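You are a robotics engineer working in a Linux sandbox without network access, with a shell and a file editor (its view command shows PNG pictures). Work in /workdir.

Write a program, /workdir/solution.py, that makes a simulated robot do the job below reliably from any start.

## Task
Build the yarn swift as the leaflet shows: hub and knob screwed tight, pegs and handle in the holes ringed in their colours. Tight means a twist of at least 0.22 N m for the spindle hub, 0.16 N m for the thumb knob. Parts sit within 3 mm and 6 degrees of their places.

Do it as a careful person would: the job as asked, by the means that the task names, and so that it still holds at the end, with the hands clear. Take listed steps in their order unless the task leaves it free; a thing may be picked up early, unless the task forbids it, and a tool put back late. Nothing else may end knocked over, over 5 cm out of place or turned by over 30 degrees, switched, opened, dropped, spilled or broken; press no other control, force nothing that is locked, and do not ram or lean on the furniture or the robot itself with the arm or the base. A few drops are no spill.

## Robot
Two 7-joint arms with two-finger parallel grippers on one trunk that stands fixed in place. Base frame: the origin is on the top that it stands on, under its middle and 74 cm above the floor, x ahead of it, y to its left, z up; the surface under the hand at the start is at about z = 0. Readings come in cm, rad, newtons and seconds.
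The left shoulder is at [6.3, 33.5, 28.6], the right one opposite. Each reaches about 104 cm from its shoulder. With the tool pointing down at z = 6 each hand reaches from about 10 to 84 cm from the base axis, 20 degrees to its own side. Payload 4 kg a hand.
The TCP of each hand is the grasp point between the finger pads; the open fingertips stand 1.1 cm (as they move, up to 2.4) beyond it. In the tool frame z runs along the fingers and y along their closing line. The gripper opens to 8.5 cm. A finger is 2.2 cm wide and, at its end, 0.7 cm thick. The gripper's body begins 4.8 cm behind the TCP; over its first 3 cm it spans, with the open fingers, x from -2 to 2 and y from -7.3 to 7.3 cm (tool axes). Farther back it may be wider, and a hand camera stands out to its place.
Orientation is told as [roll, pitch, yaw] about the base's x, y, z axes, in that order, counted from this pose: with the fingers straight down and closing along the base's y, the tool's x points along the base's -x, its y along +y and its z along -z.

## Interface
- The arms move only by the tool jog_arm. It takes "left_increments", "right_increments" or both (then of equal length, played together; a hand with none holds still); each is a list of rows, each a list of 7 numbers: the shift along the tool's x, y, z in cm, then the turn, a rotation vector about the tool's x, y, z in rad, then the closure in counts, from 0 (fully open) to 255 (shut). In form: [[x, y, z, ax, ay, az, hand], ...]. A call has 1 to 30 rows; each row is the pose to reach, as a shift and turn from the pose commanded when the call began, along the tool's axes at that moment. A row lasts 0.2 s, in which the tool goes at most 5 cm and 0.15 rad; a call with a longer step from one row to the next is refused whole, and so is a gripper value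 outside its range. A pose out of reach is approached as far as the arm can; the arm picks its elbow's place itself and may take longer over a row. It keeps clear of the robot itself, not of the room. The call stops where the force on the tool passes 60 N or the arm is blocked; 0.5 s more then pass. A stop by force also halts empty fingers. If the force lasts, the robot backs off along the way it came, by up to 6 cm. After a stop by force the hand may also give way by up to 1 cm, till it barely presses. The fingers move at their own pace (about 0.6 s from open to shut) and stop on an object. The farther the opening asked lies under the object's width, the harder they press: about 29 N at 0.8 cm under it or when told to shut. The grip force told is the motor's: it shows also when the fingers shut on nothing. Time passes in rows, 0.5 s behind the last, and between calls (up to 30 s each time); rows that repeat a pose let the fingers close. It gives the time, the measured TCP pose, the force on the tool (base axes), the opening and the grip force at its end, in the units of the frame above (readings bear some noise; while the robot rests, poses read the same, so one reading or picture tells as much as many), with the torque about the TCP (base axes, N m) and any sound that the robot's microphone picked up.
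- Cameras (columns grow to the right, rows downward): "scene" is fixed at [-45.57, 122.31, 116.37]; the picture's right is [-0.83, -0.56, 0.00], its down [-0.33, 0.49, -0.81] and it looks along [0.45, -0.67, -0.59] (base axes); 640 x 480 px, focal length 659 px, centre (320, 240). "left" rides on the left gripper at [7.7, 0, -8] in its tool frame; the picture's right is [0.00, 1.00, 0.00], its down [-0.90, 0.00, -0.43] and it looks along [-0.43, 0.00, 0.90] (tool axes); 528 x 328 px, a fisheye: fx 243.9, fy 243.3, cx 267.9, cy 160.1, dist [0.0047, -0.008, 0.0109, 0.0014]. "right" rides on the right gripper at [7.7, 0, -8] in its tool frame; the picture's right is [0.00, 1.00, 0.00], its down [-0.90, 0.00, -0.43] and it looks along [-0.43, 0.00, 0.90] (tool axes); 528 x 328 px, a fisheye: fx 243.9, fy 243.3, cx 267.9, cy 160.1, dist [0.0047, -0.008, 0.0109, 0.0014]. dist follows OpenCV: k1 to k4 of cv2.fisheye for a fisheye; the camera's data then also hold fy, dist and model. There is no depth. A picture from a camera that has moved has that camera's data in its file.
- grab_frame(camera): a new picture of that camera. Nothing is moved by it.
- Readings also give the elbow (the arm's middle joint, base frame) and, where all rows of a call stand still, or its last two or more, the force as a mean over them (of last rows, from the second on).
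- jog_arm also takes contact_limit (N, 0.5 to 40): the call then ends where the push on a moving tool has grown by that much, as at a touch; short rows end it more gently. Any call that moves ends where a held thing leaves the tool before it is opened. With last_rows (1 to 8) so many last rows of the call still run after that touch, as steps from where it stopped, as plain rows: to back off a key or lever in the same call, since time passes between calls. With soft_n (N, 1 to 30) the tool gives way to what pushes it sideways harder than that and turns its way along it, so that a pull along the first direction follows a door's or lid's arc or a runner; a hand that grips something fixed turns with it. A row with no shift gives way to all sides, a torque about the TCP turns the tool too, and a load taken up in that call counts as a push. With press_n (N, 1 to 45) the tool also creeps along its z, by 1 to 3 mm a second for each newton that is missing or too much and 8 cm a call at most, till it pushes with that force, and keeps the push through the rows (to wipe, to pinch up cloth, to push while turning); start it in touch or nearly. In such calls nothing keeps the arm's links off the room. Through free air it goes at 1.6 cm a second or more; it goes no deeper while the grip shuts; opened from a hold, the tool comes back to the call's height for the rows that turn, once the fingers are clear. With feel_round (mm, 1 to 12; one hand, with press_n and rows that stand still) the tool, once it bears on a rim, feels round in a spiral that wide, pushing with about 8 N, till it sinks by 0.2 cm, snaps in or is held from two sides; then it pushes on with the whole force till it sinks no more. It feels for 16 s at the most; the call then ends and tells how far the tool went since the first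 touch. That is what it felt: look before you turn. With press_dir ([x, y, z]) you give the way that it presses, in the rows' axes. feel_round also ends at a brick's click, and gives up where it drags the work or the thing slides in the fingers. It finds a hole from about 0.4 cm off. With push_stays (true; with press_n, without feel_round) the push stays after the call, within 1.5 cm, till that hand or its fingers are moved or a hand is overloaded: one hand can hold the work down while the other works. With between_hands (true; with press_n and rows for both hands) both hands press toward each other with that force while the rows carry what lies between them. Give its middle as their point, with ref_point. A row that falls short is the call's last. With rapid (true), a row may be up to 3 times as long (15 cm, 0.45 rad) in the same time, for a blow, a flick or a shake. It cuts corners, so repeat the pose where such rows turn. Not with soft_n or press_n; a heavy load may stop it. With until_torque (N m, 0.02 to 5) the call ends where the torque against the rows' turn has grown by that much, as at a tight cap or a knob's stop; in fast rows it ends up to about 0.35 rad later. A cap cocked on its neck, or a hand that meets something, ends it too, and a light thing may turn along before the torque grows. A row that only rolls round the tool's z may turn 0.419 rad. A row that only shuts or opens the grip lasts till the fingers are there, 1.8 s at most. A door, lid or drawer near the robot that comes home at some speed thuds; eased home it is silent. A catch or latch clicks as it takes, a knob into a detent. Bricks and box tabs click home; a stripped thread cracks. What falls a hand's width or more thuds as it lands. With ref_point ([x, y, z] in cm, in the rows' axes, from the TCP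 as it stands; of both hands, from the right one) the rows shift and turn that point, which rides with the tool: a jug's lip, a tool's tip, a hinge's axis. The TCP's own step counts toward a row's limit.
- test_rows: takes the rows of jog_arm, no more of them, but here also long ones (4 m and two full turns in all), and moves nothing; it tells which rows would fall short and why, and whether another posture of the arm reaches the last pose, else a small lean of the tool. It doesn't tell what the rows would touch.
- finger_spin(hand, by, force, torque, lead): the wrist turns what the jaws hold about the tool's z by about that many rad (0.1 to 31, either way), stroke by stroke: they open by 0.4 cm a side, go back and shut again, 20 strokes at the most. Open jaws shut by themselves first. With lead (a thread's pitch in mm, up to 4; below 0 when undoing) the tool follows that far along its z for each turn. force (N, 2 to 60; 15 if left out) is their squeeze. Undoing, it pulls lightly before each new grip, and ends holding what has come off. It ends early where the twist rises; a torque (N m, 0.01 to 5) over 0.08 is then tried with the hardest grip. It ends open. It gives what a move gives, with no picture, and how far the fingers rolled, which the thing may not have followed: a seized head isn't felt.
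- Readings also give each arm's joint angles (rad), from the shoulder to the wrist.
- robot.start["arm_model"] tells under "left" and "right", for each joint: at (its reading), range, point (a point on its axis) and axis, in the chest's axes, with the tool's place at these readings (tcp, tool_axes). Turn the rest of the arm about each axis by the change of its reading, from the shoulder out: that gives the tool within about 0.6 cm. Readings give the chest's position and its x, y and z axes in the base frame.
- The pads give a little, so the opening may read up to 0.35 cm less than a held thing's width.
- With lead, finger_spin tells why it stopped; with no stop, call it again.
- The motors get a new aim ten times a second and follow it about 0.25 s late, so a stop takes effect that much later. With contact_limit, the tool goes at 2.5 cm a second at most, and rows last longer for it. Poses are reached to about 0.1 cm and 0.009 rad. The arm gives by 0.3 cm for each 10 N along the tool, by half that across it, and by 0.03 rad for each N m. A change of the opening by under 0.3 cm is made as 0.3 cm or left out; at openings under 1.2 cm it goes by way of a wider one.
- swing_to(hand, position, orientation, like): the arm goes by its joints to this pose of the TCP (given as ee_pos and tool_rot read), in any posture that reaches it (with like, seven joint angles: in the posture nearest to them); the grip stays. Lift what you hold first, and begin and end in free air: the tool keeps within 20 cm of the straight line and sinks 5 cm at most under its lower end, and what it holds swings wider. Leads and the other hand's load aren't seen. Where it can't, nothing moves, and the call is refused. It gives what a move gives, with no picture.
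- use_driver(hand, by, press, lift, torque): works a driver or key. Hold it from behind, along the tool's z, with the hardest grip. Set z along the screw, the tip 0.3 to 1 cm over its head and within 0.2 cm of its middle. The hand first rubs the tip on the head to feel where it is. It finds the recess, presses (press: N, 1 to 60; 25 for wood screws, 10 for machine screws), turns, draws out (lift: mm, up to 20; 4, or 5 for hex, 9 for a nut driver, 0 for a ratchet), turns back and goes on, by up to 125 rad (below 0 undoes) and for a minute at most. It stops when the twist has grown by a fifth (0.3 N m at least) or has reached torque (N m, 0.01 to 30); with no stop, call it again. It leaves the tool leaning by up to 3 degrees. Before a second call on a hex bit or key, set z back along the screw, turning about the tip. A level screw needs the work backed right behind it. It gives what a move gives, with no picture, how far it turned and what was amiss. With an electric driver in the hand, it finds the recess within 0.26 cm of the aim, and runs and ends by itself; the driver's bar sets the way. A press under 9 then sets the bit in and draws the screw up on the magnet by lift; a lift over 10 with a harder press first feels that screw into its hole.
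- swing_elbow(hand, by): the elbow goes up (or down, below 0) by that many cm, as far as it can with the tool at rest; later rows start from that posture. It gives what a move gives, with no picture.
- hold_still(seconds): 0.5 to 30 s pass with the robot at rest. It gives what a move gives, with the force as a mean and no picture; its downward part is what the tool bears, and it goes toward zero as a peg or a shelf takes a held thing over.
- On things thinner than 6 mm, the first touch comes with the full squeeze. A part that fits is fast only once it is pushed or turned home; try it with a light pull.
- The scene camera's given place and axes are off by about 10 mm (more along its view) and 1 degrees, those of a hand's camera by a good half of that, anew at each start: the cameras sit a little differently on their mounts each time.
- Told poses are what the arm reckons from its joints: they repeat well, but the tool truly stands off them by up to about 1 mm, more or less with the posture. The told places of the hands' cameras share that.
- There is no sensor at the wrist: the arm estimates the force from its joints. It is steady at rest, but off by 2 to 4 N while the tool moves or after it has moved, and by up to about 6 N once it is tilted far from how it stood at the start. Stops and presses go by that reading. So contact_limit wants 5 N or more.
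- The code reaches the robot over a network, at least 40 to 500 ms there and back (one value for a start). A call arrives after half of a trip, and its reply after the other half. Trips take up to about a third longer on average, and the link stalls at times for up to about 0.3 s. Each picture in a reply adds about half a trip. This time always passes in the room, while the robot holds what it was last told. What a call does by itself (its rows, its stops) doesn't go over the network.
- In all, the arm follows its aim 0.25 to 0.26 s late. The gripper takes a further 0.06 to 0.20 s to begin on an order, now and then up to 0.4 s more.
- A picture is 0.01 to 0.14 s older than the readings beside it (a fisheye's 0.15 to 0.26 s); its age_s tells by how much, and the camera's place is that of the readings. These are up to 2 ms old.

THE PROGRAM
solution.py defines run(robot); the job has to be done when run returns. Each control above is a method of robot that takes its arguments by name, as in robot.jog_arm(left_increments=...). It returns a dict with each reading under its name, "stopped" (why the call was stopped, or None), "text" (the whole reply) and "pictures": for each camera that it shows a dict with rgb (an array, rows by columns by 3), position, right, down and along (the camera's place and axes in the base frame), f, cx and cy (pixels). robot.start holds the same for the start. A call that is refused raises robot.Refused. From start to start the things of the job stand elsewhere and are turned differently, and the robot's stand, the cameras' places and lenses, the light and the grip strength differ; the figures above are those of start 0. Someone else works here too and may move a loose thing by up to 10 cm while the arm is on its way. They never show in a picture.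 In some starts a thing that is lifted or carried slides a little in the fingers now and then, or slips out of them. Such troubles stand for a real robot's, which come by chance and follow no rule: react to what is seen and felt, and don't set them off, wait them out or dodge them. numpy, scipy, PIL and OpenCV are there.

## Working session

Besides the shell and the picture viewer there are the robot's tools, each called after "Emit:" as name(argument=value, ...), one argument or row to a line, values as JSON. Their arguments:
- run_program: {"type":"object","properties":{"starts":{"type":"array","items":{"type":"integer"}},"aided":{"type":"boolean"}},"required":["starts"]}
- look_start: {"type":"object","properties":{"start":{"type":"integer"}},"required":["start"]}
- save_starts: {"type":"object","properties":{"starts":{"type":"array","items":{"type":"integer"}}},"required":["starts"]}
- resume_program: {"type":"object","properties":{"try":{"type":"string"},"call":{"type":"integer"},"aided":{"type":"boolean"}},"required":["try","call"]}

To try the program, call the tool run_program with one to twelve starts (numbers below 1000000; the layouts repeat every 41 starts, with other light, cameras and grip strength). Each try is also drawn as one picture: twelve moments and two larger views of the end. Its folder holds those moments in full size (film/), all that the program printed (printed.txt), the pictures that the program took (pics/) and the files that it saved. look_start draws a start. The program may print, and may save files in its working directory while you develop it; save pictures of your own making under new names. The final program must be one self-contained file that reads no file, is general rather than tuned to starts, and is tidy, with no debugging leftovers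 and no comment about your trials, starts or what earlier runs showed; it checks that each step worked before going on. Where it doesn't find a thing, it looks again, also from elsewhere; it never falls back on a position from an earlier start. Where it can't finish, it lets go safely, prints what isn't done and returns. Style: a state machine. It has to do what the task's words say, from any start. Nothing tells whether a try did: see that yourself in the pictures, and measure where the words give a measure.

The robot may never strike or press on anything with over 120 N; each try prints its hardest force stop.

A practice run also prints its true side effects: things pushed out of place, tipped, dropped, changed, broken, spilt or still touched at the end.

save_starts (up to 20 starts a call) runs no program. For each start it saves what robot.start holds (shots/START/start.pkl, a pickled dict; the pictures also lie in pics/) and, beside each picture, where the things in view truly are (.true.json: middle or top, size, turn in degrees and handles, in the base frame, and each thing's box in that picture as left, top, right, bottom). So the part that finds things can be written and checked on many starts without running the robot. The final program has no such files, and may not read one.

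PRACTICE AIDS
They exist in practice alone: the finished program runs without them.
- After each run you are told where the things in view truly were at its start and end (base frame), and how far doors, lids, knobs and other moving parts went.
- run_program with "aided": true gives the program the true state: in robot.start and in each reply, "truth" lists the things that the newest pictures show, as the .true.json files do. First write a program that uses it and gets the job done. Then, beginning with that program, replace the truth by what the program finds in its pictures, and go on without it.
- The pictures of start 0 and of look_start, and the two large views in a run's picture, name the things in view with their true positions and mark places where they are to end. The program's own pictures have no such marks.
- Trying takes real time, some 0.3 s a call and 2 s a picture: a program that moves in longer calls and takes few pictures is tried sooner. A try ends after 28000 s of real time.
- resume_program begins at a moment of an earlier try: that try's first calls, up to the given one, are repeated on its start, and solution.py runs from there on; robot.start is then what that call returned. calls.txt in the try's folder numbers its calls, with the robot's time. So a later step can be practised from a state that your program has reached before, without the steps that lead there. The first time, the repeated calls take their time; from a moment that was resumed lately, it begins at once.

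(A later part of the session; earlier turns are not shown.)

```bash
cd /workdir; ls; wc -l src/*; cat dev/build.sh; cat src/a_head.py
```

```text
__pycache__
dev
pics
runs
shots
solution.py
src
start0
    98 src/a_head.py
   188 src/b_shapes.py
   283 src/c_vision.py
   185 src/d_find.py
   170 src/e_hand.py
   402 src/f_plan.py
   220 src/g_watch.py
   540 src/h_build.py
  2086 total
#!/bin/bash
# build.sh [final]
cd /workdir; if [ "$1" = final ]; then cat src/[a-h]_*.py | grep -v '# dev$' > solution.py; else cat src/[a-h]_*.py > solution.py; fi
python3 -m pyflakes solution.py 2>/dev/null | head; python3 -m py_compile solution.py; wc -l solution.py
"""Builds the yarn swift.

A state machine (class Builder) surveys the table with the hand cameras, calibrates them, chooses a
building site and then fetches, fits and checks one part after the other in the leaflet's order.
Lengths are in cm, angles in rad, forces in N and torques in N m; poses are 4 x 4 matrices in the base frame.
"""
import enum
import heapq
import itertools
from typing import NamedTuple

import cv2
import numpy as np
from scipy.spatial.transform import Rotation

deg = np.radians
UP = np.array([0.0, 0.0, 1.0])
TOOL_DOWN = np.diag([-1.0, 1.0, -1.0])
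np.set_printoptions(precision=2, suppress=True, linewidth=200)  # dev
DEV = {"log": None, "trace": False, "t": 0, "pics": [], "truth": None}  # dev
def note(*a): print(f"{DEV['t']:6.1f}", *[round(float(k), 2) if isinstance(k, (float, np.floating)) else k for k in a], file=DEV["log"], flush=True)  # dev
def trace(*a): DEV["trace"] and note(*a)  # dev


class Trouble(Exception):
    """A step did not go as planned; the state machine looks again and retries."""


# ---------------------------------------------------------------- poses

def turn(vector):
    return Rotation.from_rotvec(vector).as_matrix()


def rotvec(matrix):
    return Rotation.from_matrix(matrix[:3, :3]).as_rotvec()


def pose(position=(0, 0, 0), rotation=np.eye(3)):
    T = np.eye(4)
    T[:3, :3], T[:3, 3] = rotation, position
    return T


def flat_pose(x, y, z=0.0, yaw=0.0):
    c, s = np.cos(yaw), np.sin(yaw)
    return np.array([[c, -s, 0, x], [s, c, 0, y], [0, 0, 1, z], [0, 0, 0, 1.0]])


def inverse(T):
    return pose(-T[:3, :3].T @ T[:3, 3], T[:3, :3].T)


def shifted(T, offset):
    return pose(T[:3, 3] + offset, T[:3, :3])


def apply(T, points):
    return points @ T[:3, :3].T + T[:3, 3]


def heading(angle):
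    return np.array([np.cos(angle), np.sin(angle), 0.0])


def azimuth(vector):
    return np.arctan2(vector[1], vector[0])


def wrap(angle, period=2 * np.pi):
    return (angle + period / 2) % period - period / 2


def norm(vector):
    return np.linalg.norm(vector, axis=-1)


def tool_pose(position, yaw, lean=0.0, bank=0.0):
    """The tool pointing down, its camera looking along yaw; lean > 0 lays the hand over away from its camera."""
    return pose(position, turn(UP * yaw) @ turn([bank, lean, 0]) @ TOOL_DOWN)


def tool_angles(T):
    """Yaw, lean and bank of a tool pose: the inverse of tool_pose."""
    M = T[:3, :3] @ TOOL_DOWN
    axis = np.cross(M[2], UP)
    swing = axis * np.arctan2(norm(axis), M[2, 2]) / max(norm(axis), 1e-9)
    return azimuth((M @ turn(-swing))[:, 0]), swing[1], swing[0]

def truth(*parts):  # dev
    out = []  # dev
    for part in parts if DEV["truth"] else ():  # dev
        c = [t for t in DEV["truth"] if t["name"] == part.name]  # dev
        if c and part.pose is not None:  # dev
            m = apply(part.pose, SHAPES[part.name].middle); t = min(c, key=lambda t: norm(m - t["centre"]))  # dev
            yaw = "" if part.shape.is_turned else f"y{np.degrees(wrap(part.yaw - deg(t['yaw']), np.pi / 2)):.1f}"  # dev
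            out.append(f"[{part.name.split()[0]} {m - t['centre']} {yaw} tilt {np.degrees(np.arccos(np.clip(part.pose[2, 2], -1, 1))):.1f}/{t['tilt']}]")  # dev
    return " ".join(out)  # dev
```

```bash
cd /workdir; cat src/h_build.py
```

```text
# ---------------------------------------------------------------- the state machine

State = enum.Enum("State", "SURVEY CALIBRATE CHOOSE_SITE PLAN PICK CARRY SET_DOWN INSERT SCREW CHECK ALIGN INSPECT "
                           "RECOVER SEARCH GIVE_UP DONE")

SURVEY_POINT = np.array([36.0, 21.0, 44.0])
SWEEP = deg([90, 180, 270])
SEARCH_POINTS = [(36, 21), (36, -21), (38, 50), (38, -50), (20, 0), (48, 0), (5, 65), (5, -65)]
TROUBLES_PER_STEP = 8
PRESS, STROKE, SEATED = 13.0, deg(235), 0.28


class Builder:
    """Each state is a method that returns the next state; a Trouble leads to RECOVER."""

    def __init__(self, robot):
        self.robot = robot
        readings = dict(robot.start)
        self.hands = [Hand(robot, side, readings) for side in ("left", "right")]
        self.scene = Scene(self.hands)
        self.lookout = Lookout(self.scene)
        DEV["scene"] = self.scene  # dev
        self.todo = self.scene.todo
        self.hand, self.parked = None, set()
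        self.move, self.fitting = None, False
        self.views = []
        self.calibrated, self.swift_lost = False, False
        self.troubles, self.shifts = 0, 0

    def run(self):
        state = State.SURVEY
        while state is not State.DONE:
            note(state.name, self.todo[0].part if self.todo else "")  # dev
            try:
                state = getattr(self, state.name.lower())()
            except (Trouble, self.robot.Refused) as trouble:
                print(f"{state.name}: {trouble}")
                note("TROUBLE", state.name, trouble)  # dev
                self.troubles += 1
                state = State.DONE if state is State.GIVE_UP else State.RECOVER if self.troubles <= TROUBLES_PER_STEP else State.GIVE_UP
        print("Not done: " + ", ".join(step.part for step in self.todo) if self.todo else "The yarn swift is built.")

    # ------------------------------------------------------------ getting about

    def use(self, hand):
        """Make this the hand at work, and park the other one out of its way."""
        for other in self.hands:
            if other is not hand and other not in self.parked:
                self.park(other)
        self.hand = hand
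        self.parked.discard(hand)

    def park(self, hand):
        for direction in (60, 85, 110, 135):
            rest = np.array([hand.sign * deg(direction), 32, 36, np.clip(hand.here[3], deg(100), deg(260)), 0, 0])
            if self.scene.gap(gripper_boxes(FULL_OPENING), hand.place_of(rest), self.scene.obstacles(), 5) > 4.9 and self.travel(hand, rest):
                self.parked.add(hand)
                return
        raise Trouble(f"found no way to park the {hand.side} hand")

    def travel(self, hand, end):
        """Go to the hand coordinates by a free way; says whether there was one."""
        route = self.scene.route(hand, hand.here, end, hand.opening, hand.load, hand.hold)
        if route is None or not hand.reaches(route):
            return False
        hand.follow(route, *((3.0, 0.11) if hand.load else ()))
        return True

    def hover(self, hand, point, height, twist):
        """Go to look down from over the point, as far as the hand reaches it and higher where something is in the way."""
        direction, radius = hand.coordinates(flat_pose(*point[:2]))[:2]
        obstacles = self.scene.obstacles()
        for lift, reach in itertools.product((0, 6, 12), (56, 48, 40)):
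            end = np.array([direction, np.clip(radius, 31, reach), height + lift, twist, 0, 0])
            if self.scene.gap(gripper_boxes(hand.opening), hand.place_of(end), obstacles, 3) > 2.5:
                return self.travel(hand, end)
        return False

    def nearest_hand(self, point):
        return min(self.hands, key=lambda hand: abs(norm(point[:2] - hand.base[:2]) - 42) + 8 * (hand is not self.hand))

    def sweep(self, hand, twists=SWEEP):
        return twists if hand.here[3] < np.pi else twists[::-1]

    def observe(self, busy=None):
        """Take a picture with the hand at work, and follow the loose things in it."""
        view = self.hand.look()
        self.views = [view]
        self.lookout.notice_changes(view, busy)
        return view

    def track_swift(self):
        """Follow the swift in the last picture, or else in another one from higher up; says whether the last one did."""
        hand, lookout = self.hand, self.lookout
        if lookout.track_swift(self.views):
            return True
        hand.follow([shifted(hand.pose, UP * 9)])
        self.observe(hand.load)
        if not lookout.track_swift(self.views) and not lookout.find_swift(self.views):
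            self.swift_lost = True
            raise Trouble("the swift isn't where it stood")
        return False

    # ------------------------------------------------------------ the first look

    def survey(self):
        """Look over the whole table from high up, with both hands."""
        sweeps, self.views = {hand: self.sweep(hand) for hand in self.hands}, []
        for k in range(len(SWEEP)):
            paths = {}
            for hand, twists in sweeps.items():
                hand.closure = 220
                end = hand.coordinates(pose(SURVEY_POINT * (1, hand.sign, 1), TOOL_DOWN))
                end[3] = twists[k]
                risen = hand.here + (0, 0, np.clip(32 - hand.here[2], 0, 8), 0, 0, 0)
                paths[hand] = densify([hand.pose] + [hand.place_of(c) for c in between([risen, end])])
            follow(paths)
            self.views += [hand.look(labelled=False) for hand in self.hands]
        self.parked.clear()
        self.lookout.survey(self.views)
        if self.scene.leaflet.pose is None:
            print("The leaflet isn't seen.")
        return State.CALIBRATE if self.lookout.bars else State.SEARCH

    def calibrate(self):
        """Look at a bar from close by and from all sides, which tells how each camera sits on its hand."""
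        for hand in self.hands:
            self.use(hand)
            bar = min(self.lookout.bars, key=lambda bar: abs(norm(bar.middle - hand.base) - 40))
            for twist, height in zip(self.sweep(hand, deg([65, 140, 220, 295])), (9, 18, 9, 13)):
                if self.hover(hand, bar.middle, height, twist):
                    self.views.append(hand.look())
        matched = calibrate(self.lookout.bars, self.views, self.scene.things, (0.6, 0.3, 0.1))
        for hand in self.hands: note("mount", hand.side, hand.correction[:3, 3], np.degrees(rotvec(hand.correction)), matched)  # dev
        if matched < 0.5:
            self.views = []
            raise Trouble("the pictures of the bars don't agree")
        for part in self.scene.loose:
            if part.shape.is_turned and part.hole is None:
                part.pose = None
        self.lookout.seek(self.views, 0.65)
        self.calibrated = True
        return State.SEARCH

    def search(self):
        """Look for whatever is lost: first where it was last seen, then all over the table."""
        lookout = self.lookout
        points = [part.last_seen for part in lookout.lost if part.last_seen is not None]
        points = ([self.scene.site[:3, 3]] if self.swift_lost else []) + points + SEARCH_POINTS
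        for point in map(np.array, points):
            if not lookout.lost and not self.swift_lost:
                break
            hand = self.nearest_hand(point)
            self.use(hand)
            hand.open(1.2)
            for twist in self.sweep(hand):
                if (lookout.lost or self.swift_lost) and self.hover(hand, point, 24, twist):
                    self.views = self.views[-5:] + [hand.look()]
                    self.swift_lost = self.swift_lost and not lookout.find_swift(self.views)
                    lookout.seek(self.views, 0.72)
            lookout.seek(self.views, 0.6)
        if lookout.lost or self.swift_lost:
            raise Trouble("didn't find the " + ", the ".join([part.name for part in lookout.lost] + ["swift"] * self.swift_lost))
        return State.CALIBRATE if not self.calibrated else State.PLAN if self.scene.built else State.CHOOSE_SITE

    def choose_site(self):
        scene = self.scene
        scene.site, stays = scene.best_site()
        if stays and not scene.blockers(self.todo[0]):
            self.build_in(scene.part("studded foot bar"))
        return State.PLAN

    # ------------------------------------------------------------ one part after the other

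    def build_in(self, part):
        self.scene.loose.remove(part)
        self.scene.built.append(part)
        part.step = self.todo.pop(0)
        if part.step.entry:
            part.pose = flat_pose(*self.scene.place(part.step)[:3, 3], part.yaw)
        self.troubles = self.shifts = 0
        note("BUILT", part.name)  # dev

    def is_on_thread(self, part):
        step = self.todo[0]
        return step.thread and part.name == step.part and self.scene.lift(part, step) < step.thread + 0.2

    def plan(self):
        """Choose the next move: clear the way, fit the next part, or first put it where it can be gripped for that."""
        scene = self.scene
        if self.lookout.lost:
            return State.SEARCH
        if not self.todo:
            return State.INSPECT
        step = self.todo[0]
        parts = sorted((part for part in scene.loose if part.name == step.part), key=lambda part: scene.room_of(part, FOOTPRINTS))
        for part in parts if step.entry else ():
            if not step.thread and scene.lift(part, step) < SEATED:
                self.build_in(part)
                return State.PLAN
            self.fitting = True
            if self.is_on_thread(part):
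                if self.choose(part, [(0.0, part.pose)], True, lifted=False):
                    return State.PICK
                raise Trouble(f"found no way to the {part.name} on its thread")
        blockers = scene.blockers(step)
        if self.shifts < 6 and any(self.choose_spot(part) for part in blockers):
            return State.PICK
        if any(scene.room_of(part, [step.part]) < -2.3 and (part.cloud[:, 2].max() > scene.place(step)[2, 3]) for part in blockers):
            raise Trouble(f"can't clear the place of the {step.part}")
        self.fitting = True
        if any(self.choose(part, scene.seats(step, part), step.thread > 0) for part in parts):
            return State.PICK
        neighbours = [other for other in scene.loose if other.name not in (step.part, "skein peg")
                      and norm(other.cloud[::3, None] - parts[0].cloud[::10]).min() < 6]
        if self.shifts < 10 and any(self.choose_spot(part) for part in parts[:1] + neighbours):
            return State.PICK
        parts[0].lose()
        raise Trouble(f"found no way to take the {step.part}")

    def choose_spot(self, part):
        """Plan to put the part somewhere else on the table."""
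        self.fitting = False
        can_stand = part.name != "skein peg" and (part.name != "winding handle" or part.upright)
        ways = [False] * can_stand + [True] * (part.shape.is_turned and not part.upright)
        found = any(self.choose(part, self.scene.spots(part, lying)) for lying in ways)
        self.shifts += found
        return found

    def choose(self, part, goals, straight=False, lifted=True):
        """Take the best move of the part to one of the goals for which the way is free and in reach."""
        scene = self.scene
        for move in itertools.islice(scene.moves(part, goals, self.hand, straight), 16):
            hand, grasp, place = move.hand, part.pose @ inverse(move.hold), move.goal @ inverse(move.hold)
            self.use(hand)
            approach = scene.route(hand, hand.here, hand.coordinates(shifted(grasp, UP * LOOK_HEIGHT)), move.opening)
            carry = approach and ([place] if not lifted else scene.route(
                hand, hand.coordinates(grasp), hand.coordinates(shifted(place, UP * LOOK_HEIGHT)), move.width, part, move.hold))
            note("   try", part.name, hand.side, DEV["cost"], "from", hand.coordinates(grasp), "to", hand.coordinates(place), "open", move.opening, bool(approach), bool(carry))  # dev
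            if carry and hand.reaches([*approach, *[grasp] * 3, *carry, *[place] * 3]):
                self.move = move
                return True
        return False

    def take(self):
        """Go over the move's part, look at it closely and grip it; says False if it has to be planned anew."""
        part, hand, hold, width, opening, _ = self.move
        scene = self.scene
        hand.open(opening)
        if not self.travel(hand, hand.coordinates(shifted(part.pose @ inverse(hold), UP * LOOK_HEIGHT))):
            raise Trouble(f"found no way to the {part.name}")
        before, view = part.pose, self.observe(part)
        if part in scene.built:
            if not self.track_swift():
                return False
        elif not self.lookout.confirm(part, view):
            self.lookout.lose_block() if part.hole is not None else part.lose()
            self.lookout.seek(self.views, 0.72)
            raise Trouble(f"the {part.name} isn't where it was")
        grasp = part.pose @ inverse(hold)
        if self.lookout.lost or norm(part.pose[:3, 3] - before[:3, 3]) > 1.5 or scene.shaft_gap(grasp, opening, scene.obstacles(part)) < 0.05:
            self.troubles += 0.3
            return False
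        hand.follow([shifted(grasp, UP * (LOOK_HEIGHT - 1))])
        short = hand.probe(grasp, 8, 0.5)
        if short > 0.3:
            part.lose() if part in scene.loose and part.hole is None else None
            raise Trouble(f"the fingers met something {short:.1f} cm above the {part.name}")
        note("   grasp off", hand.pose[:3, 3] - grasp[:3, 3])  # dev
        hand.grip(part, width)
        return True

    def pick(self):
        if not self.take():
            return State.PLAN
        hand = self.hand
        if self.is_on_thread(hand.load):
            return State.SCREW
        hand.hold = shifted(hand.hold, -np.array([0, apply(hand.hold, hand.load.shape.middle)[1], 0]))
        hand.follow([shifted(hand.pose, UP * 1.5)], 0.75)
        return State.CARRY

    def carry(self):
        """Bring the load over its goal."""
        hand, step = self.hand, self.todo[0]
        height = 2.5 + (step.entry - step.thread) * self.fitting
        if not self.travel(hand, hand.coordinates(shifted(self.move.goal @ inverse(hand.hold), UP * height))):
            raise Trouble(f"found no way to carry the {hand.load.name}")
        return State.INSERT if self.fitting and step.entry else State.SET_DOWN

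    def measure_hold(self):
        hand = self.hand
        if not self.lookout.measure_hold(hand, self.observe(hand.load)):
            raise Trouble(f"the {hand.load.name} isn't seen between the fingers")

    def aim(self, goals):
        """The tool pose that brings the load, as it is held now, to the nearest of the goals that has room."""
        hand, scene = self.hand, self.scene
        options = [(cost + 2 * norm(rotvec(inverse(hand.load.pose) @ move.goal)), move)
                   for cost, move in scene.goal_costs(self.move._replace(hold=hand.hold), goals)]
        obstacles = scene.obstacles(hand.load)
        for _, move in sorted(options, key=lambda option: option[0]):
            if scene.drop_room(move, obstacles) < np.inf:
                self.move = move
                return move.goal @ inverse(move.hold)
        return None

    def approach(self, tool, height):
        """Hold the load at that height above its goal."""
        hand, above = self.hand, shifted(tool, UP * height)
        change = inverse(hand.pose) @ above
        if norm(rotvec(change)) < 0.1 and norm(change[:3, 3]) < 4:
            hand.follow([pose(np.r_[above[:2, 3], max(above[2, 3], hand.pose[2, 3] - 1)], above[:3, :3]), above], 1.0)
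        elif not self.travel(hand, hand.coordinates(above)):
            raise Trouble(f"found no way to bring the {hand.load.name} into line")

    def let_go(self):
        hand = self.hand
        hand.open(self.move.width + 1.0)
        hand.follow([shifted(hand.pose, UP * 1.0), shifted(hand.pose, UP * LOOK_HEIGHT)], 2.0)

    def set_down(self):
        """Lower the load onto the table, let go of it and see where it stands."""
        hand, part, goal = self.hand, self.hand.load, self.move.goal
        self.measure_hold()
        if self.lookout.lost:
            note("   something is gone")  # dev
        if part.shape.is_turned:
            rotation = righted(part.pose, np.pi / 2 * (goal[2, 2] < 0.7))
            middle = apply(goal, part.shape.middle)
            goals = [(0.0, resting(part.shape, turn(UP * yaw) @ rotation, *middle[:2])) for yaw in deg(np.arange(0, 360, 30))]
        else:
            goals = [(0.0, goal)]
        tool = self.aim(goals)
        if tool is None:
            tool = shifted(hand.pose, -UP * part.cloud[:, 2].min())
        self.approach(tool, 1.2)
        short = hand.probe(shifted(tool, -UP * 0.6), 5.5, 0.2) - 0.6
        note("   set down", short)  # dev
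        if short > 1.0:
            raise Trouble(f"the {part.name} met something {short:.1f} cm above the table")
        self.let_go()
        part.pose = shifted(part.pose, -UP * part.cloud[:, 2].min())
        part.pose = resting(part.shape, self.move.goal[:3, :3], *part.middle[:2])
        if not self.lookout.confirm(part, self.observe(part)):
            part.lose()
            self.lookout.seek(self.views, 0.72)
        elif self.fitting:
            self.build_in(part)
            self.scene.site = part.pose
        return State.PLAN

    def insert(self):
        """Line the load up with its place, seen in one picture with it, and lower it there by feel."""
        hand, part, step, scene = self.hand, self.hand.load, self.todo[0], self.scene
        way_in = step.entry - step.thread
        for attempt in range(3):
            for height in (way_in + 0.8, way_in + 0.3):
                self.measure_hold()
                self.track_swift()
                seats = scene.seats(step, part)
                tool = self.aim(seats if part.shape.is_turned else [min(seats, key=lambda seat: abs(wrap(azimuth(seat[1][:, 0]) - part.yaw)))])
                if tool is None or step.thread and tool[2, 2] > -0.975:
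                    raise Trouble(f"the {part.name} has turned too far in the fingers")
                self.approach(tool, height)
            note("   over", (hand.pose[:3, 3] - tool[:3, 3]))  # dev
            short = self.lower(tool, step)
            if short < 0.35:
                return State.SCREW if step.thread else State.CHECK
            hand.follow([shifted(hand.pose, UP * (way_in + 1.5 - short))], 0.7)
        raise Trouble(f"the {part.name} doesn't go into its place")

    def lower(self, tool, step):
        """Lower the load by touch, feeling round where it bears on a rim; returns how far it stays above its place."""
        hand = self.hand
        short = hand.probe(shifted(tool, -UP * 0.7), 5.5, 0.25) - 0.7
        note("   lowered", short, hand.reading("ft_force"))  # dev
        for _ in range(2):
            if short > 0.25:
                hand.jog(hand.rows([hand.pose] * 5), press_n=7, feel_round=3, press_dir=list(-hand.pose[2, :3]))
                short = hand.pose[2, 3] - tool[2, 3]
                note("   felt", short, hand.pose[:2, 3] - tool[:2, 3])  # dev
        return short

    def screw(self):
        """Turn the part down its thread stroke by stroke, pressing so that the foot stays put, and tighten it."""
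        hand, part, step = self.hand, self.hand.load, self.todo[0]
        seat = self.scene.place(step)[2, 3]
        lift, turned = min(step.thread, part.pose[2, 3] - seat), 0.0
        while turned < 2 * np.pi * (lift / PITCH + 4):
            before = hand.here[3]
            if before - TWIST_LOW < 0.7:
                self.regrip(seat + max(0.0, lift - PITCH * turned / (2 * np.pi)))
                continue
            stop = self.stroke(min(STROKE, before - TWIST_LOW), until_torque=0.25)
            note("   stroke", np.degrees(before - hand.here[3]), "turns", turned / 2 / np.pi, "at", hand.pose[:3, 3], hand.reading("ft_force"), hand.reading("torque"), hand.opening, hand.reading("elbow"))  # dev
            if stop and self.tighten(step):
                return State.CHECK
            turned += max(0.3, before - hand.here[3])
        raise Trouble(f"the {part.name} doesn't get tight")

    def stroke(self, angle, rest=0, **options):
        """Turn the load clockwise about its upright axis, pressing down."""
        hand = self.hand
        axis = pose(hand.load.pose[:3, 3])
        count = int(angle / ROW_TURN) + 1
        poses = [axis @ flat_pose(0, 0, 0, -angle * min(1, k / count)) @ inverse(axis) @ hand.pose for k in range(1, count + rest + 1)]
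        return hand.jog(hand.rows(poses), press_n=PRESS, press_dir=list(-hand.pose[2, :3]), **options)

    def regrip(self, level):
        """Let go of the part whose underside is at that level, roll back by whole eighths of a turn and grip it again."""
        hand, part = self.hand, self.hand.load
        width, low, _ = GRIPS[part.name]
        yaw = tool_angles(hand.pose)[0]
        back = deg(45) * int((TWIST_HIGH - hand.here[3]) / deg(45))
        hand.open(width + 1.3)
        part.pose = flat_pose(*part.pose[:2, 3], level, part.yaw)
        grasp = tool_pose(part.pose[:3, 3] + UP * (low + fingertip(width)), yaw)
        above, count = shifted(grasp, UP * 1.2), int(back / 0.25) + 1
        hand.jog(hand.rows([above @ flat_pose(0, 0, 0, -back * k / count) for k in (0, *range(count + 1))]))
        hand.jog(hand.rows([grasp @ flat_pose(0, 0, 0, -back)] * 2))
        hand.grip(part, width)

    def tighten(self, step):
        """Turn on a little at a time; says whether the twist, read at rest, then stays well over what is asked."""
        hand, twists = self.hand, []
        for k in range(6):
            self.stroke(0.1, rest=4, push_stays=True)
            twists.append(hand.reading("torque")[2])
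            note("   tighten", hand.pose[:3, 3], np.degrees(tool_angles(hand.pose)[0]), hand.reading("ft_force"), hand.reading("torque"), hand.opening)  # dev
            if DEV["truth"]: hand.look(); note("      ", [(t["name"][:5], t["yaw"], t["centre"][2]) for t in DEV["truth"] if t["name"] in (step.part, "studded foot bar", "lower arm")], [self.robot.hold_still(seconds=s)[hand.side + "_torque"][2] for s in (0.5, 0.5, 2)])  # dev
            if k >= 1 and max(twists) < 0.15:
                return False
        return np.mean(twists[-3:]) > step.tight + 0.05

    def check(self):
        """Let go, and see that the part sits in its place."""
        part, step = self.hand.load, self.todo[0]
        self.let_go()
        self.observe(part)
        self.track_swift()
        height = self.lookout.height_over(part, step, self.views)
        if height is None:
            part.pose = self.scene.place(step)
            part.lose()
            raise Trouble(f"the {part.name} isn't in its place")
        if height > SEATED:
            raise Trouble(f"the {part.name} sits {height:.1f} cm too high")
        self.build_in(part)
        return State.PLAN

    # ------------------------------------------------------------ the end

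    def inspect(self):
        """Look at the whole swift from two sides: are the pegs and the handle in, and the arms over the foot bars?"""
        scene = self.scene
        hand = self.nearest_hand(scene.site[:3, 3])
        self.use(hand)
        hand.open(1.2)
        self.views = [hand.look() for twist in self.sweep(hand, deg([110, 230])) if self.hover(hand, scene.site[:3, 3], 30, twist)]
        self.track_swift()
        for part in scene.built[8:]:
            score, sight = likeness(part, self.views, scene.things)
            note("   inspect", part.name, score, sight)  # dev
            if sight > 0.3 and score < 0.35:
                scene.built.remove(part)
                scene.loose.append(part)
                self.todo.append(part.step)
                part.lose()
        if self.todo:
            raise Trouble("something has come out of its hole")
        note("   askew", np.degrees(self.askew))  # dev
        if abs(self.askew) > deg(2.5) and self.shifts < 8:
            return State.ALIGN
        self.park(hand)
        return State.DONE

    @property
    def askew(self):
        return wrap(self.scene.part("lower arm").yaw - self.scene.built[0].yaw, np.pi)

    def align(self):
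        """Turn the arms about the spindle till they lie over the foot bars."""
        scene = self.scene
        self.shifts += 1

        def turned_by(angle):
            return scene.site @ flat_pose(0, 0, 0, angle) @ inverse(scene.site)

        arms = [scene.part(name) for name in ("lower arm", "upper arm")]
        angle = np.clip(-self.askew, -0.4, 0.4)
        if not any(self.choose(arm, [(0.0, turned_by(angle) @ arm.pose)], lifted=False) for arm in arms):
            raise Trouble("found no way to turn the arms")
        if self.take():
            hand, angle = self.hand, np.clip(-self.askew, -0.4, 0.4)
            hand.load = None
            hand.follow([turned_by(angle * k / 8) @ hand.pose for k in range(1, 9)])
            self.lookout.move_swift(self.lookout.riders("lower arm") + self.lookout.riders("upper arm"), turned_by(angle))
            self.let_go()
        return State.PLAN

    # ------------------------------------------------------------ when something goes wrong

    def recover(self):
        """Put down what is held, or else get clear and look again."""
        hand = self.hand
        if hand is None:
            return State.SURVEY
        if hand.load and self.is_on_thread(hand.load):
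            self.let_go()
        if hand.load:
            part, self.fitting = hand.load, False
            hand.probe(shifted(hand.pose, UP * 5), 15, 0.5)
            lying = part.shape.is_turned and (part.name == "skein peg" or part.pose[2, 2] < 0.5)
            if self.aim(self.scene.spots(part, lying)) is not None:
                return State.CARRY
            raise Trouble(f"found no place to put the {part.name} down")
        if hand.opening > 0.45 and hand.closure == SHUT:
            hand.open(hand.opening + 1.0)
        hand.probe(shifted(hand.pose, UP * np.clip(16 - hand.pose[2, 3], 0, LOOK_HEIGHT)), 15, 0.5)
        return State.SEARCH

    def give_up(self):
        """Lower what is held till it rests, let go of it, and draw back."""
        hand = self.hand
        if hand and hand.load:
            hand.probe(shifted(hand.pose, -UP * hand.load.cloud[:, 2].min()), 6, 0.5)
            self.let_go()
        if hand:
            self.park(hand)
        return State.DONE


def run(robot):
    DEV["log"] = open("log.txt", "w")  # dev
    try: Builder(robot).run()  # dev
    except Exception: import traceback; note(traceback.format_exc()); print(traceback.format_exc()[-600:])  # dev
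    import pickle; pickle.dump(DEV["pics"], open("out.pkl", "wb")); return  # dev
    Builder(robot).run()
```

```bash
cd /workdir; cat src/e_hand.py; cat dev/xlib.py
```

```text
# ---------------------------------------------------------------- the hands

WRIST, UPPER_LINK, FOREARM = 30.95, 42.1, 31.4
TWIST_LOW, TWIST_HIGH = deg(45), deg(315)
FULL_OPENING, SHUT = 8.6, 255
ROW_SHIFT, ROW_TURN, ROWS = 4.0, 0.14, 30


def densify(poses, shift=ROW_SHIFT, angle=ROW_TURN):
    """The path after its first pose, in steps no longer than a row may be."""
    steps = []
    for a, b in zip(poses, poses[1:]):
        way, spin = b[:3, 3] - a[:3, 3], rotvec(inverse(a) @ b)
        count = int(max(norm(way) / shift, norm(spin) / angle)) + 1
        steps += [pose(a[:3, 3] + way * k / count, a[:3, :3] @ turn(spin * k / count)) for k in range(1, count + 1)]
    return steps


class Hand:
    """One arm with its gripper and its camera."""

    def __init__(self, robot, side, readings):
        self.robot, self.side, self.readings = robot, side, readings
        self.sign = 1 if side == "left" else -1
        self.base = np.array([*robot.start["arm_model"][side]["point"][0][:2], 0.0])
        self.shoulder = self.base + UP * robot.start["chest position"][2]
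        self.closure = 0
        self.load, self.hold = None, None
        self.told_mount = inverse(self.pose) @ camera_pose(robot.start["pictures"][side])
        self.correction, self.table_tint = np.eye(4), None

    def reading(self, name):
        return np.array(self.readings[f"{self.side}_{name}"])

    @property
    def pose(self):
        return pose(self.reading("ee_pos"), Rotation.from_euler("xyz", self.reading("tool_rot")).as_matrix() @ TOOL_DOWN)

    @property
    def opening(self):
        return float(self.reading("width"))

    def look(self, labelled=True):
        picture = self.robot.grab_frame(camera=self.side)
        DEV["truth"] = picture.get("truth"); DEV["pics"].append({**picture["pictures"][self.side], "hand": self.side, "truth": DEV["truth"], "st": {k: v for k, v in self.readings.items() if k not in ("pictures", "arm_model", "truth")}, "t": DEV["t"], "correction": self.correction, "parts": [(p.name, p.pose) for p in DEV["scene"].things]})  # dev
        view = View(picture["pictures"][self.side], self)
        return view.label() if labelled else view

    # The arm's own coordinates of a tool pose: azimuth and radius about its base, height, twist, lean and bank.
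    # The twist is the yaw counted from the azimuth; the last joint limits it to less than a full turn.

    def coordinates(self, T):
        yaw, lean, bank = tool_angles(T)
        out = T[:3, 3] - self.base
        return np.array([azimuth(out), norm(out[:2]), out[2], (yaw - azimuth(out)) % (2 * np.pi), lean, bank])

    def place_of(self, coordinates):
        direction, radius, height, twist, lean, bank = coordinates
        return tool_pose(self.base + heading(direction) * radius + UP * height, direction + twist, lean, bank)

    @property
    def here(self):
        """The present coordinates, the twist unwrapped as the last joint stands."""
        coordinates = self.coordinates(self.pose)
        twist = np.pi - self.sign * self.reading("joint angles")[6]
        coordinates[3] = twist + wrap(coordinates[3] - twist)
        return coordinates

    def strain(self, T):
        """How awkward a pose is for the arm with its elbow up; infinite out of reach."""
        out = T[:3, 3] - WRIST * T[:3, 2] - self.shoulder
        distance, radius, direction = norm(out), norm(out[:2]), azimuth(out)
        if not 24.5 < distance < 72 or radius < 18 or T[2, 2] > -0.45:
            return np.inf
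        dip = np.arctan2(out[2], radius) - np.arccos((FOREARM ** 2 + distance ** 2 - UPPER_LINK ** 2) / (2 * FOREARM * distance))
        forward, side = heading(direction), heading(direction + np.pi / 2)
        forearm, under = forward * np.cos(dip) + UP * np.sin(dip), forward * np.sin(dip) - UP * np.cos(dip)
        bend = np.arccos(np.clip(forearm @ T[:3, 2], -1, 1))
        strain = np.inf
        for branch in (1, -1) if bend < deg(110) else ():
            roll = np.arctan2(branch * side @ T[:3, 2], branch * under @ T[:3, 2])
            hinge = side * np.cos(roll) - under * np.sin(roll)
            twist = abs(np.arctan2(-hinge @ T[:3, 0], -hinge @ T[:3, 1]))
            if abs(roll) < deg(125 if branch > 0 else 50) and twist < deg(152):
                excess = [(distance - 64) / 5, (31 - distance) / 4, (twist - deg(110)) / deg(25), (abs(roll) - deg(30)) / deg(50)]
                strain = min(strain, np.sum(np.maximum(excess, 0) ** 2) + (branch < 0))
        return strain

    def rows(self, poses):
        rows, start, last = [], inverse(self.pose), np.zeros(3)
        for T in poses:
            spin = rotvec(start @ T)
            last = min(spin, spin * (1 - 2 * np.pi / max(norm(spin), 1e-9)), key=lambda option: norm(option - last))
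            rows.append([*map(float, (start @ T)[:3, 3]), *map(float, last), self.closure])
        return rows

    def reaches(self, poses):
        """Whether the robot finds the whole path in reach."""
        picks = np.unique(np.linspace(0, len(poses) - 1, ROWS).round().astype(int))
        try:
            text = self.robot.test_rows(**{f"{self.side}_increments": self.rows([poses[k] for k in picks])})["text"]
        except self.robot.Refused as refusal:
            note("test_rows refused", refusal)  # dev
            return False
        if "every row is in reach" not in text: note("test_rows", text[:300])  # dev
        return "every row is in reach" in text

    def jog(self, rows, **options):
        return jog({self: rows}, **options)

    def follow(self, poses, shift=ROW_SHIFT, angle=ROW_TURN):
        """Move through free air, and come to rest."""
        follow({self: densify([self.pose, *poses], shift, angle)})

    def probe(self, T, force, shift=0.3):
        """Move to the pose, but stop at a touch; returns how far the tool stands above it."""
        for first in range(3):
            poses = densify([self.pose, T], shift)
            if self.jog(self.rows(poses[:ROWS]), contact_limit=force) or len(poses) <= ROWS:
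                break
        return self.pose[2, 3] - T[2, 3]

    def open(self, opening):
        """Set the opening, without moving the tool."""
        self.load = None
        closure = int(np.clip(round(SHUT * (1 - opening / FULL_OPENING)), 0, SHUT))
        if closure != self.closure:
            self.closure = closure
            self.jog([[0] * 6 + [closure]])

    def grip(self, part, width):
        """Shut the fingers on the part, and check that they stop at its width."""
        self.closure = SHUT
        self.jog([[0] * 6 + [SHUT]])
        if not -0.45 < self.opening - width < 0.4:
            raise Trouble(f"the fingers found {self.opening:.1f} cm where the {part.name} is {width:.1f} cm wide")
        self.load, self.hold, part.hole = part, inverse(self.pose) @ part.pose, None

    def carried(self):
        """Check that the load is still between the fingers, and update its pose."""
        if self.load:
            self.load.pose = self.pose @ self.hold
            if self.opening < 0.45:
                part, self.load = self.load, None
                part.lose()
                raise Trouble(f"the {part.name} slipped out of the fingers")


def jog(rows, **options):
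    """One call of jog_arm, with rows for one hand or both; returns why it ended early, or None."""
    first = next(iter(rows))
    reply = first.robot.jog_arm(**{f"{hand.side}_increments": rows[hand] for hand in rows}, **options)
    first.readings.update(reply)
    DEV["t"] = reply["time_s"]  # dev
    extra = [l.split("; the commanded")[0][:130] for l in reply["text"].split("\n") if not l.startswith(("time_s", "left_", "right_", "chest", "left joints", "right joints", "stops so far")) and "as much as was asked" not in l]  # dev
    if extra: note("   |", extra, "z", first.pose[2, 3], "F", first.reading("ft_force"))  # dev
    for hand in rows:
        hand.carried()
    return reply["stopped"] or ("out of reach" if "out of reach" in reply["text"] else None)


def follow(paths):
    """Play the hands' paths together, with two rows of rest at the end."""
    count = max(map(len, paths.values())) + 2
    for first in range(0, count, ROWS):
        picks = range(first, min(first + ROWS, count))
        stop = jog({hand: hand.rows([path[min(k, len(path) - 1)] for k in picks]) for hand, path in paths.items()})
        if stop:
            raise Trouble(f"the arm stopped short ({stop})")
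import numpy as np, pickle, time
_log=open('log.txt','w')
def print(*a):
    _log.write(' '.join(str(k) for k in a)+'\n'); _log.flush()
from scipy.spatial.transform import Rotation as Rot
R0=np.diag([-1.,1,-1])
np.set_printoptions(precision=3,suppress=True,linewidth=200)
def Rz(a): return Rot.from_rotvec([0,0,a]).as_matrix()
def Ry(a): return Rot.from_rotvec([0,a,0]).as_matrix()
def Rx(a): return Rot.from_rotvec([a,0,0]).as_matrix()
def TR(yaw,pitch=0,roll=0): return Rz(np.radians(yaw))@Ry(np.radians(pitch))@Rx(np.radians(roll))@R0
class X:
    def __init__(s,robot):
        s.r=robot; s.st=dict(robot.start); s.g={'left':0,'right':0}; s.out=[]; s.truth={}
        s.upd(robot.start)
    def upd(s,r):
        s.st.update(r)
        if r.get('truth'):
            s.truth=r['truth']
        return r
    def pose(s,h):
        return np.array(s.st[h+'_ee_pos']),Rot.from_euler('xyz',s.st[h+'_tool_rot']).as_matrix()@R0
    def show(s,h,tag=''):
        st=s.st
        print(f"{tag} t={st['time_s']} {h} p={st[h+'_ee_pos']} r={st[h+'_tool_rot']} F={st[h+'_ft_force']} T={st[h+'_torque']} w={st[h+'_width']} gf={st[h+'_gripper_force']} q7={st[h+'_joint angles'][6]}")
        extra=[l for l in st['text'].split('\n') if not l.startswith(('time_s','left_','right_','chest','left joints','right joints'))]
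        if extra: print('     ',[e.split('; the commanded')[0].replace('the force on the tool changed by as much as was asked','contact') for e in extra])
    def rows(s,h,p,R=None,step=4.,astep=0.13,hold=0):
        p0,Rc=s.pose(h)
        if R is None: R=Rc
        d=Rc.T@(np.array(p,float)-p0); w=Rot.from_matrix(Rc.T@R).as_rotvec()
        n=max(1,int(np.ceil(max(np.linalg.norm(d)/step,np.linalg.norm(w)/astep))))
        return [list(map(float,np.r_[d*min(1,k/n),w*min(1,k/n)]))+[s.g[h]] for k in range(1,n+1+hold)]
    def jog(s,h,rows,**kw):
        return s.upd(s.r.jog_arm(**{h+'_increments':rows},**kw))
    def move(s,h,p,R=None,step=4.,hold=0,**kw):
        while True:
            rows=s.rows(h,p,R,step,hold=hold)
            r=s.jog(h,rows[:30],**kw)
            if len(rows)<=30 or r['stopped']: break
        if r['stopped'] and not kw: s.show(h,'STOPPED')
        return r
    def grip(s,h,c,n=1):
        s.g[h]=int(c)
        return s.jog(h,[[0,0,0,0,0,0,int(c)]]*n)
    def swing(s,h,p,R,like=None):
        kw={} if like is None else {'like':list(like)}
        try:
            return s.upd(s.r.swing_to(hand=h,position=list(map(float,p)),orientation=list(map(float,Rot.from_matrix(R@R0).as_euler('xyz'))),**kw))
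        except s.r.Refused as e:
            print('refused',p,e)
    def pic(s,h,tag=''):
        r=s.r.grab_frame(camera=h); s.truth=r.get('truth')
        p=dict(r['pictures'][h]); p['tag']=tag; p['truth']=s.truth; p['st']={k:v for k,v in s.st.items() if k not in('pictures','arm_model')}; p['hand']=h
        s.out.append(p); return p
    def save(s): pickle.dump(s.out,open('out.pkl','wb'))
    def find(s,name): return [t for t in s.truth if t['name']==name]
def cnt(w): return int(np.clip(round(255-w*255/8.6),0,255))
def dirv(d): return np.array([np.cos(np.radians(d)),np.sin(np.radians(d)),0])
UP=np.array([0,0,1.])
def tr(x,h,names):
    x.pic(h)
    for t in x.truth:
        if any(n in t['name'] for n in names): print('   T',t['name'],t['centre'],t['yaw'],t['tilt'],t['foot_top_z'],{k:v for k,v in t.items() if k not in('name','centre','yaw','tilt','foot_top_z','size')})
def roll(x,h,a,step=.4,**kw):
    n=int(np.ceil(abs(a)/step))
    return x.jog(h,[[0,0,0,0,0,a*k/n,x.g[h]] for k in range(1,n+1)],**kw)
def turn_to(x,h,yaw):
    p,R=x.pose(h); q=x.st[h+'_joint angles']
    cur=np.arctan2(-R[1,0],-R[0,0]); az=np.arctan2(p[1]-(33 if h=='left' else -33),p[0]-6)
    a=(cur-az)%(2*np.pi); b=(np.radians(yaw)-az)%(2*np.pi)
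    if abs(a-b)>.01: roll(x,h,a-b)
def put(x,h,p,zend,names,press=6):
    x.move(h,p,hold=2); tr(x,h,names)
    x.move(h,[p[0],p[1],zend-.4],step=.3,contact_limit=5); x.show(h,'down')
    if x.pose(h)[0][2]>zend+.25:
        x.jog(h,[[0,0,0,0,0,0,255]]*5,press_n=press,feel_round=3); x.show(h,'feel')
    tr(x,h,names)
```

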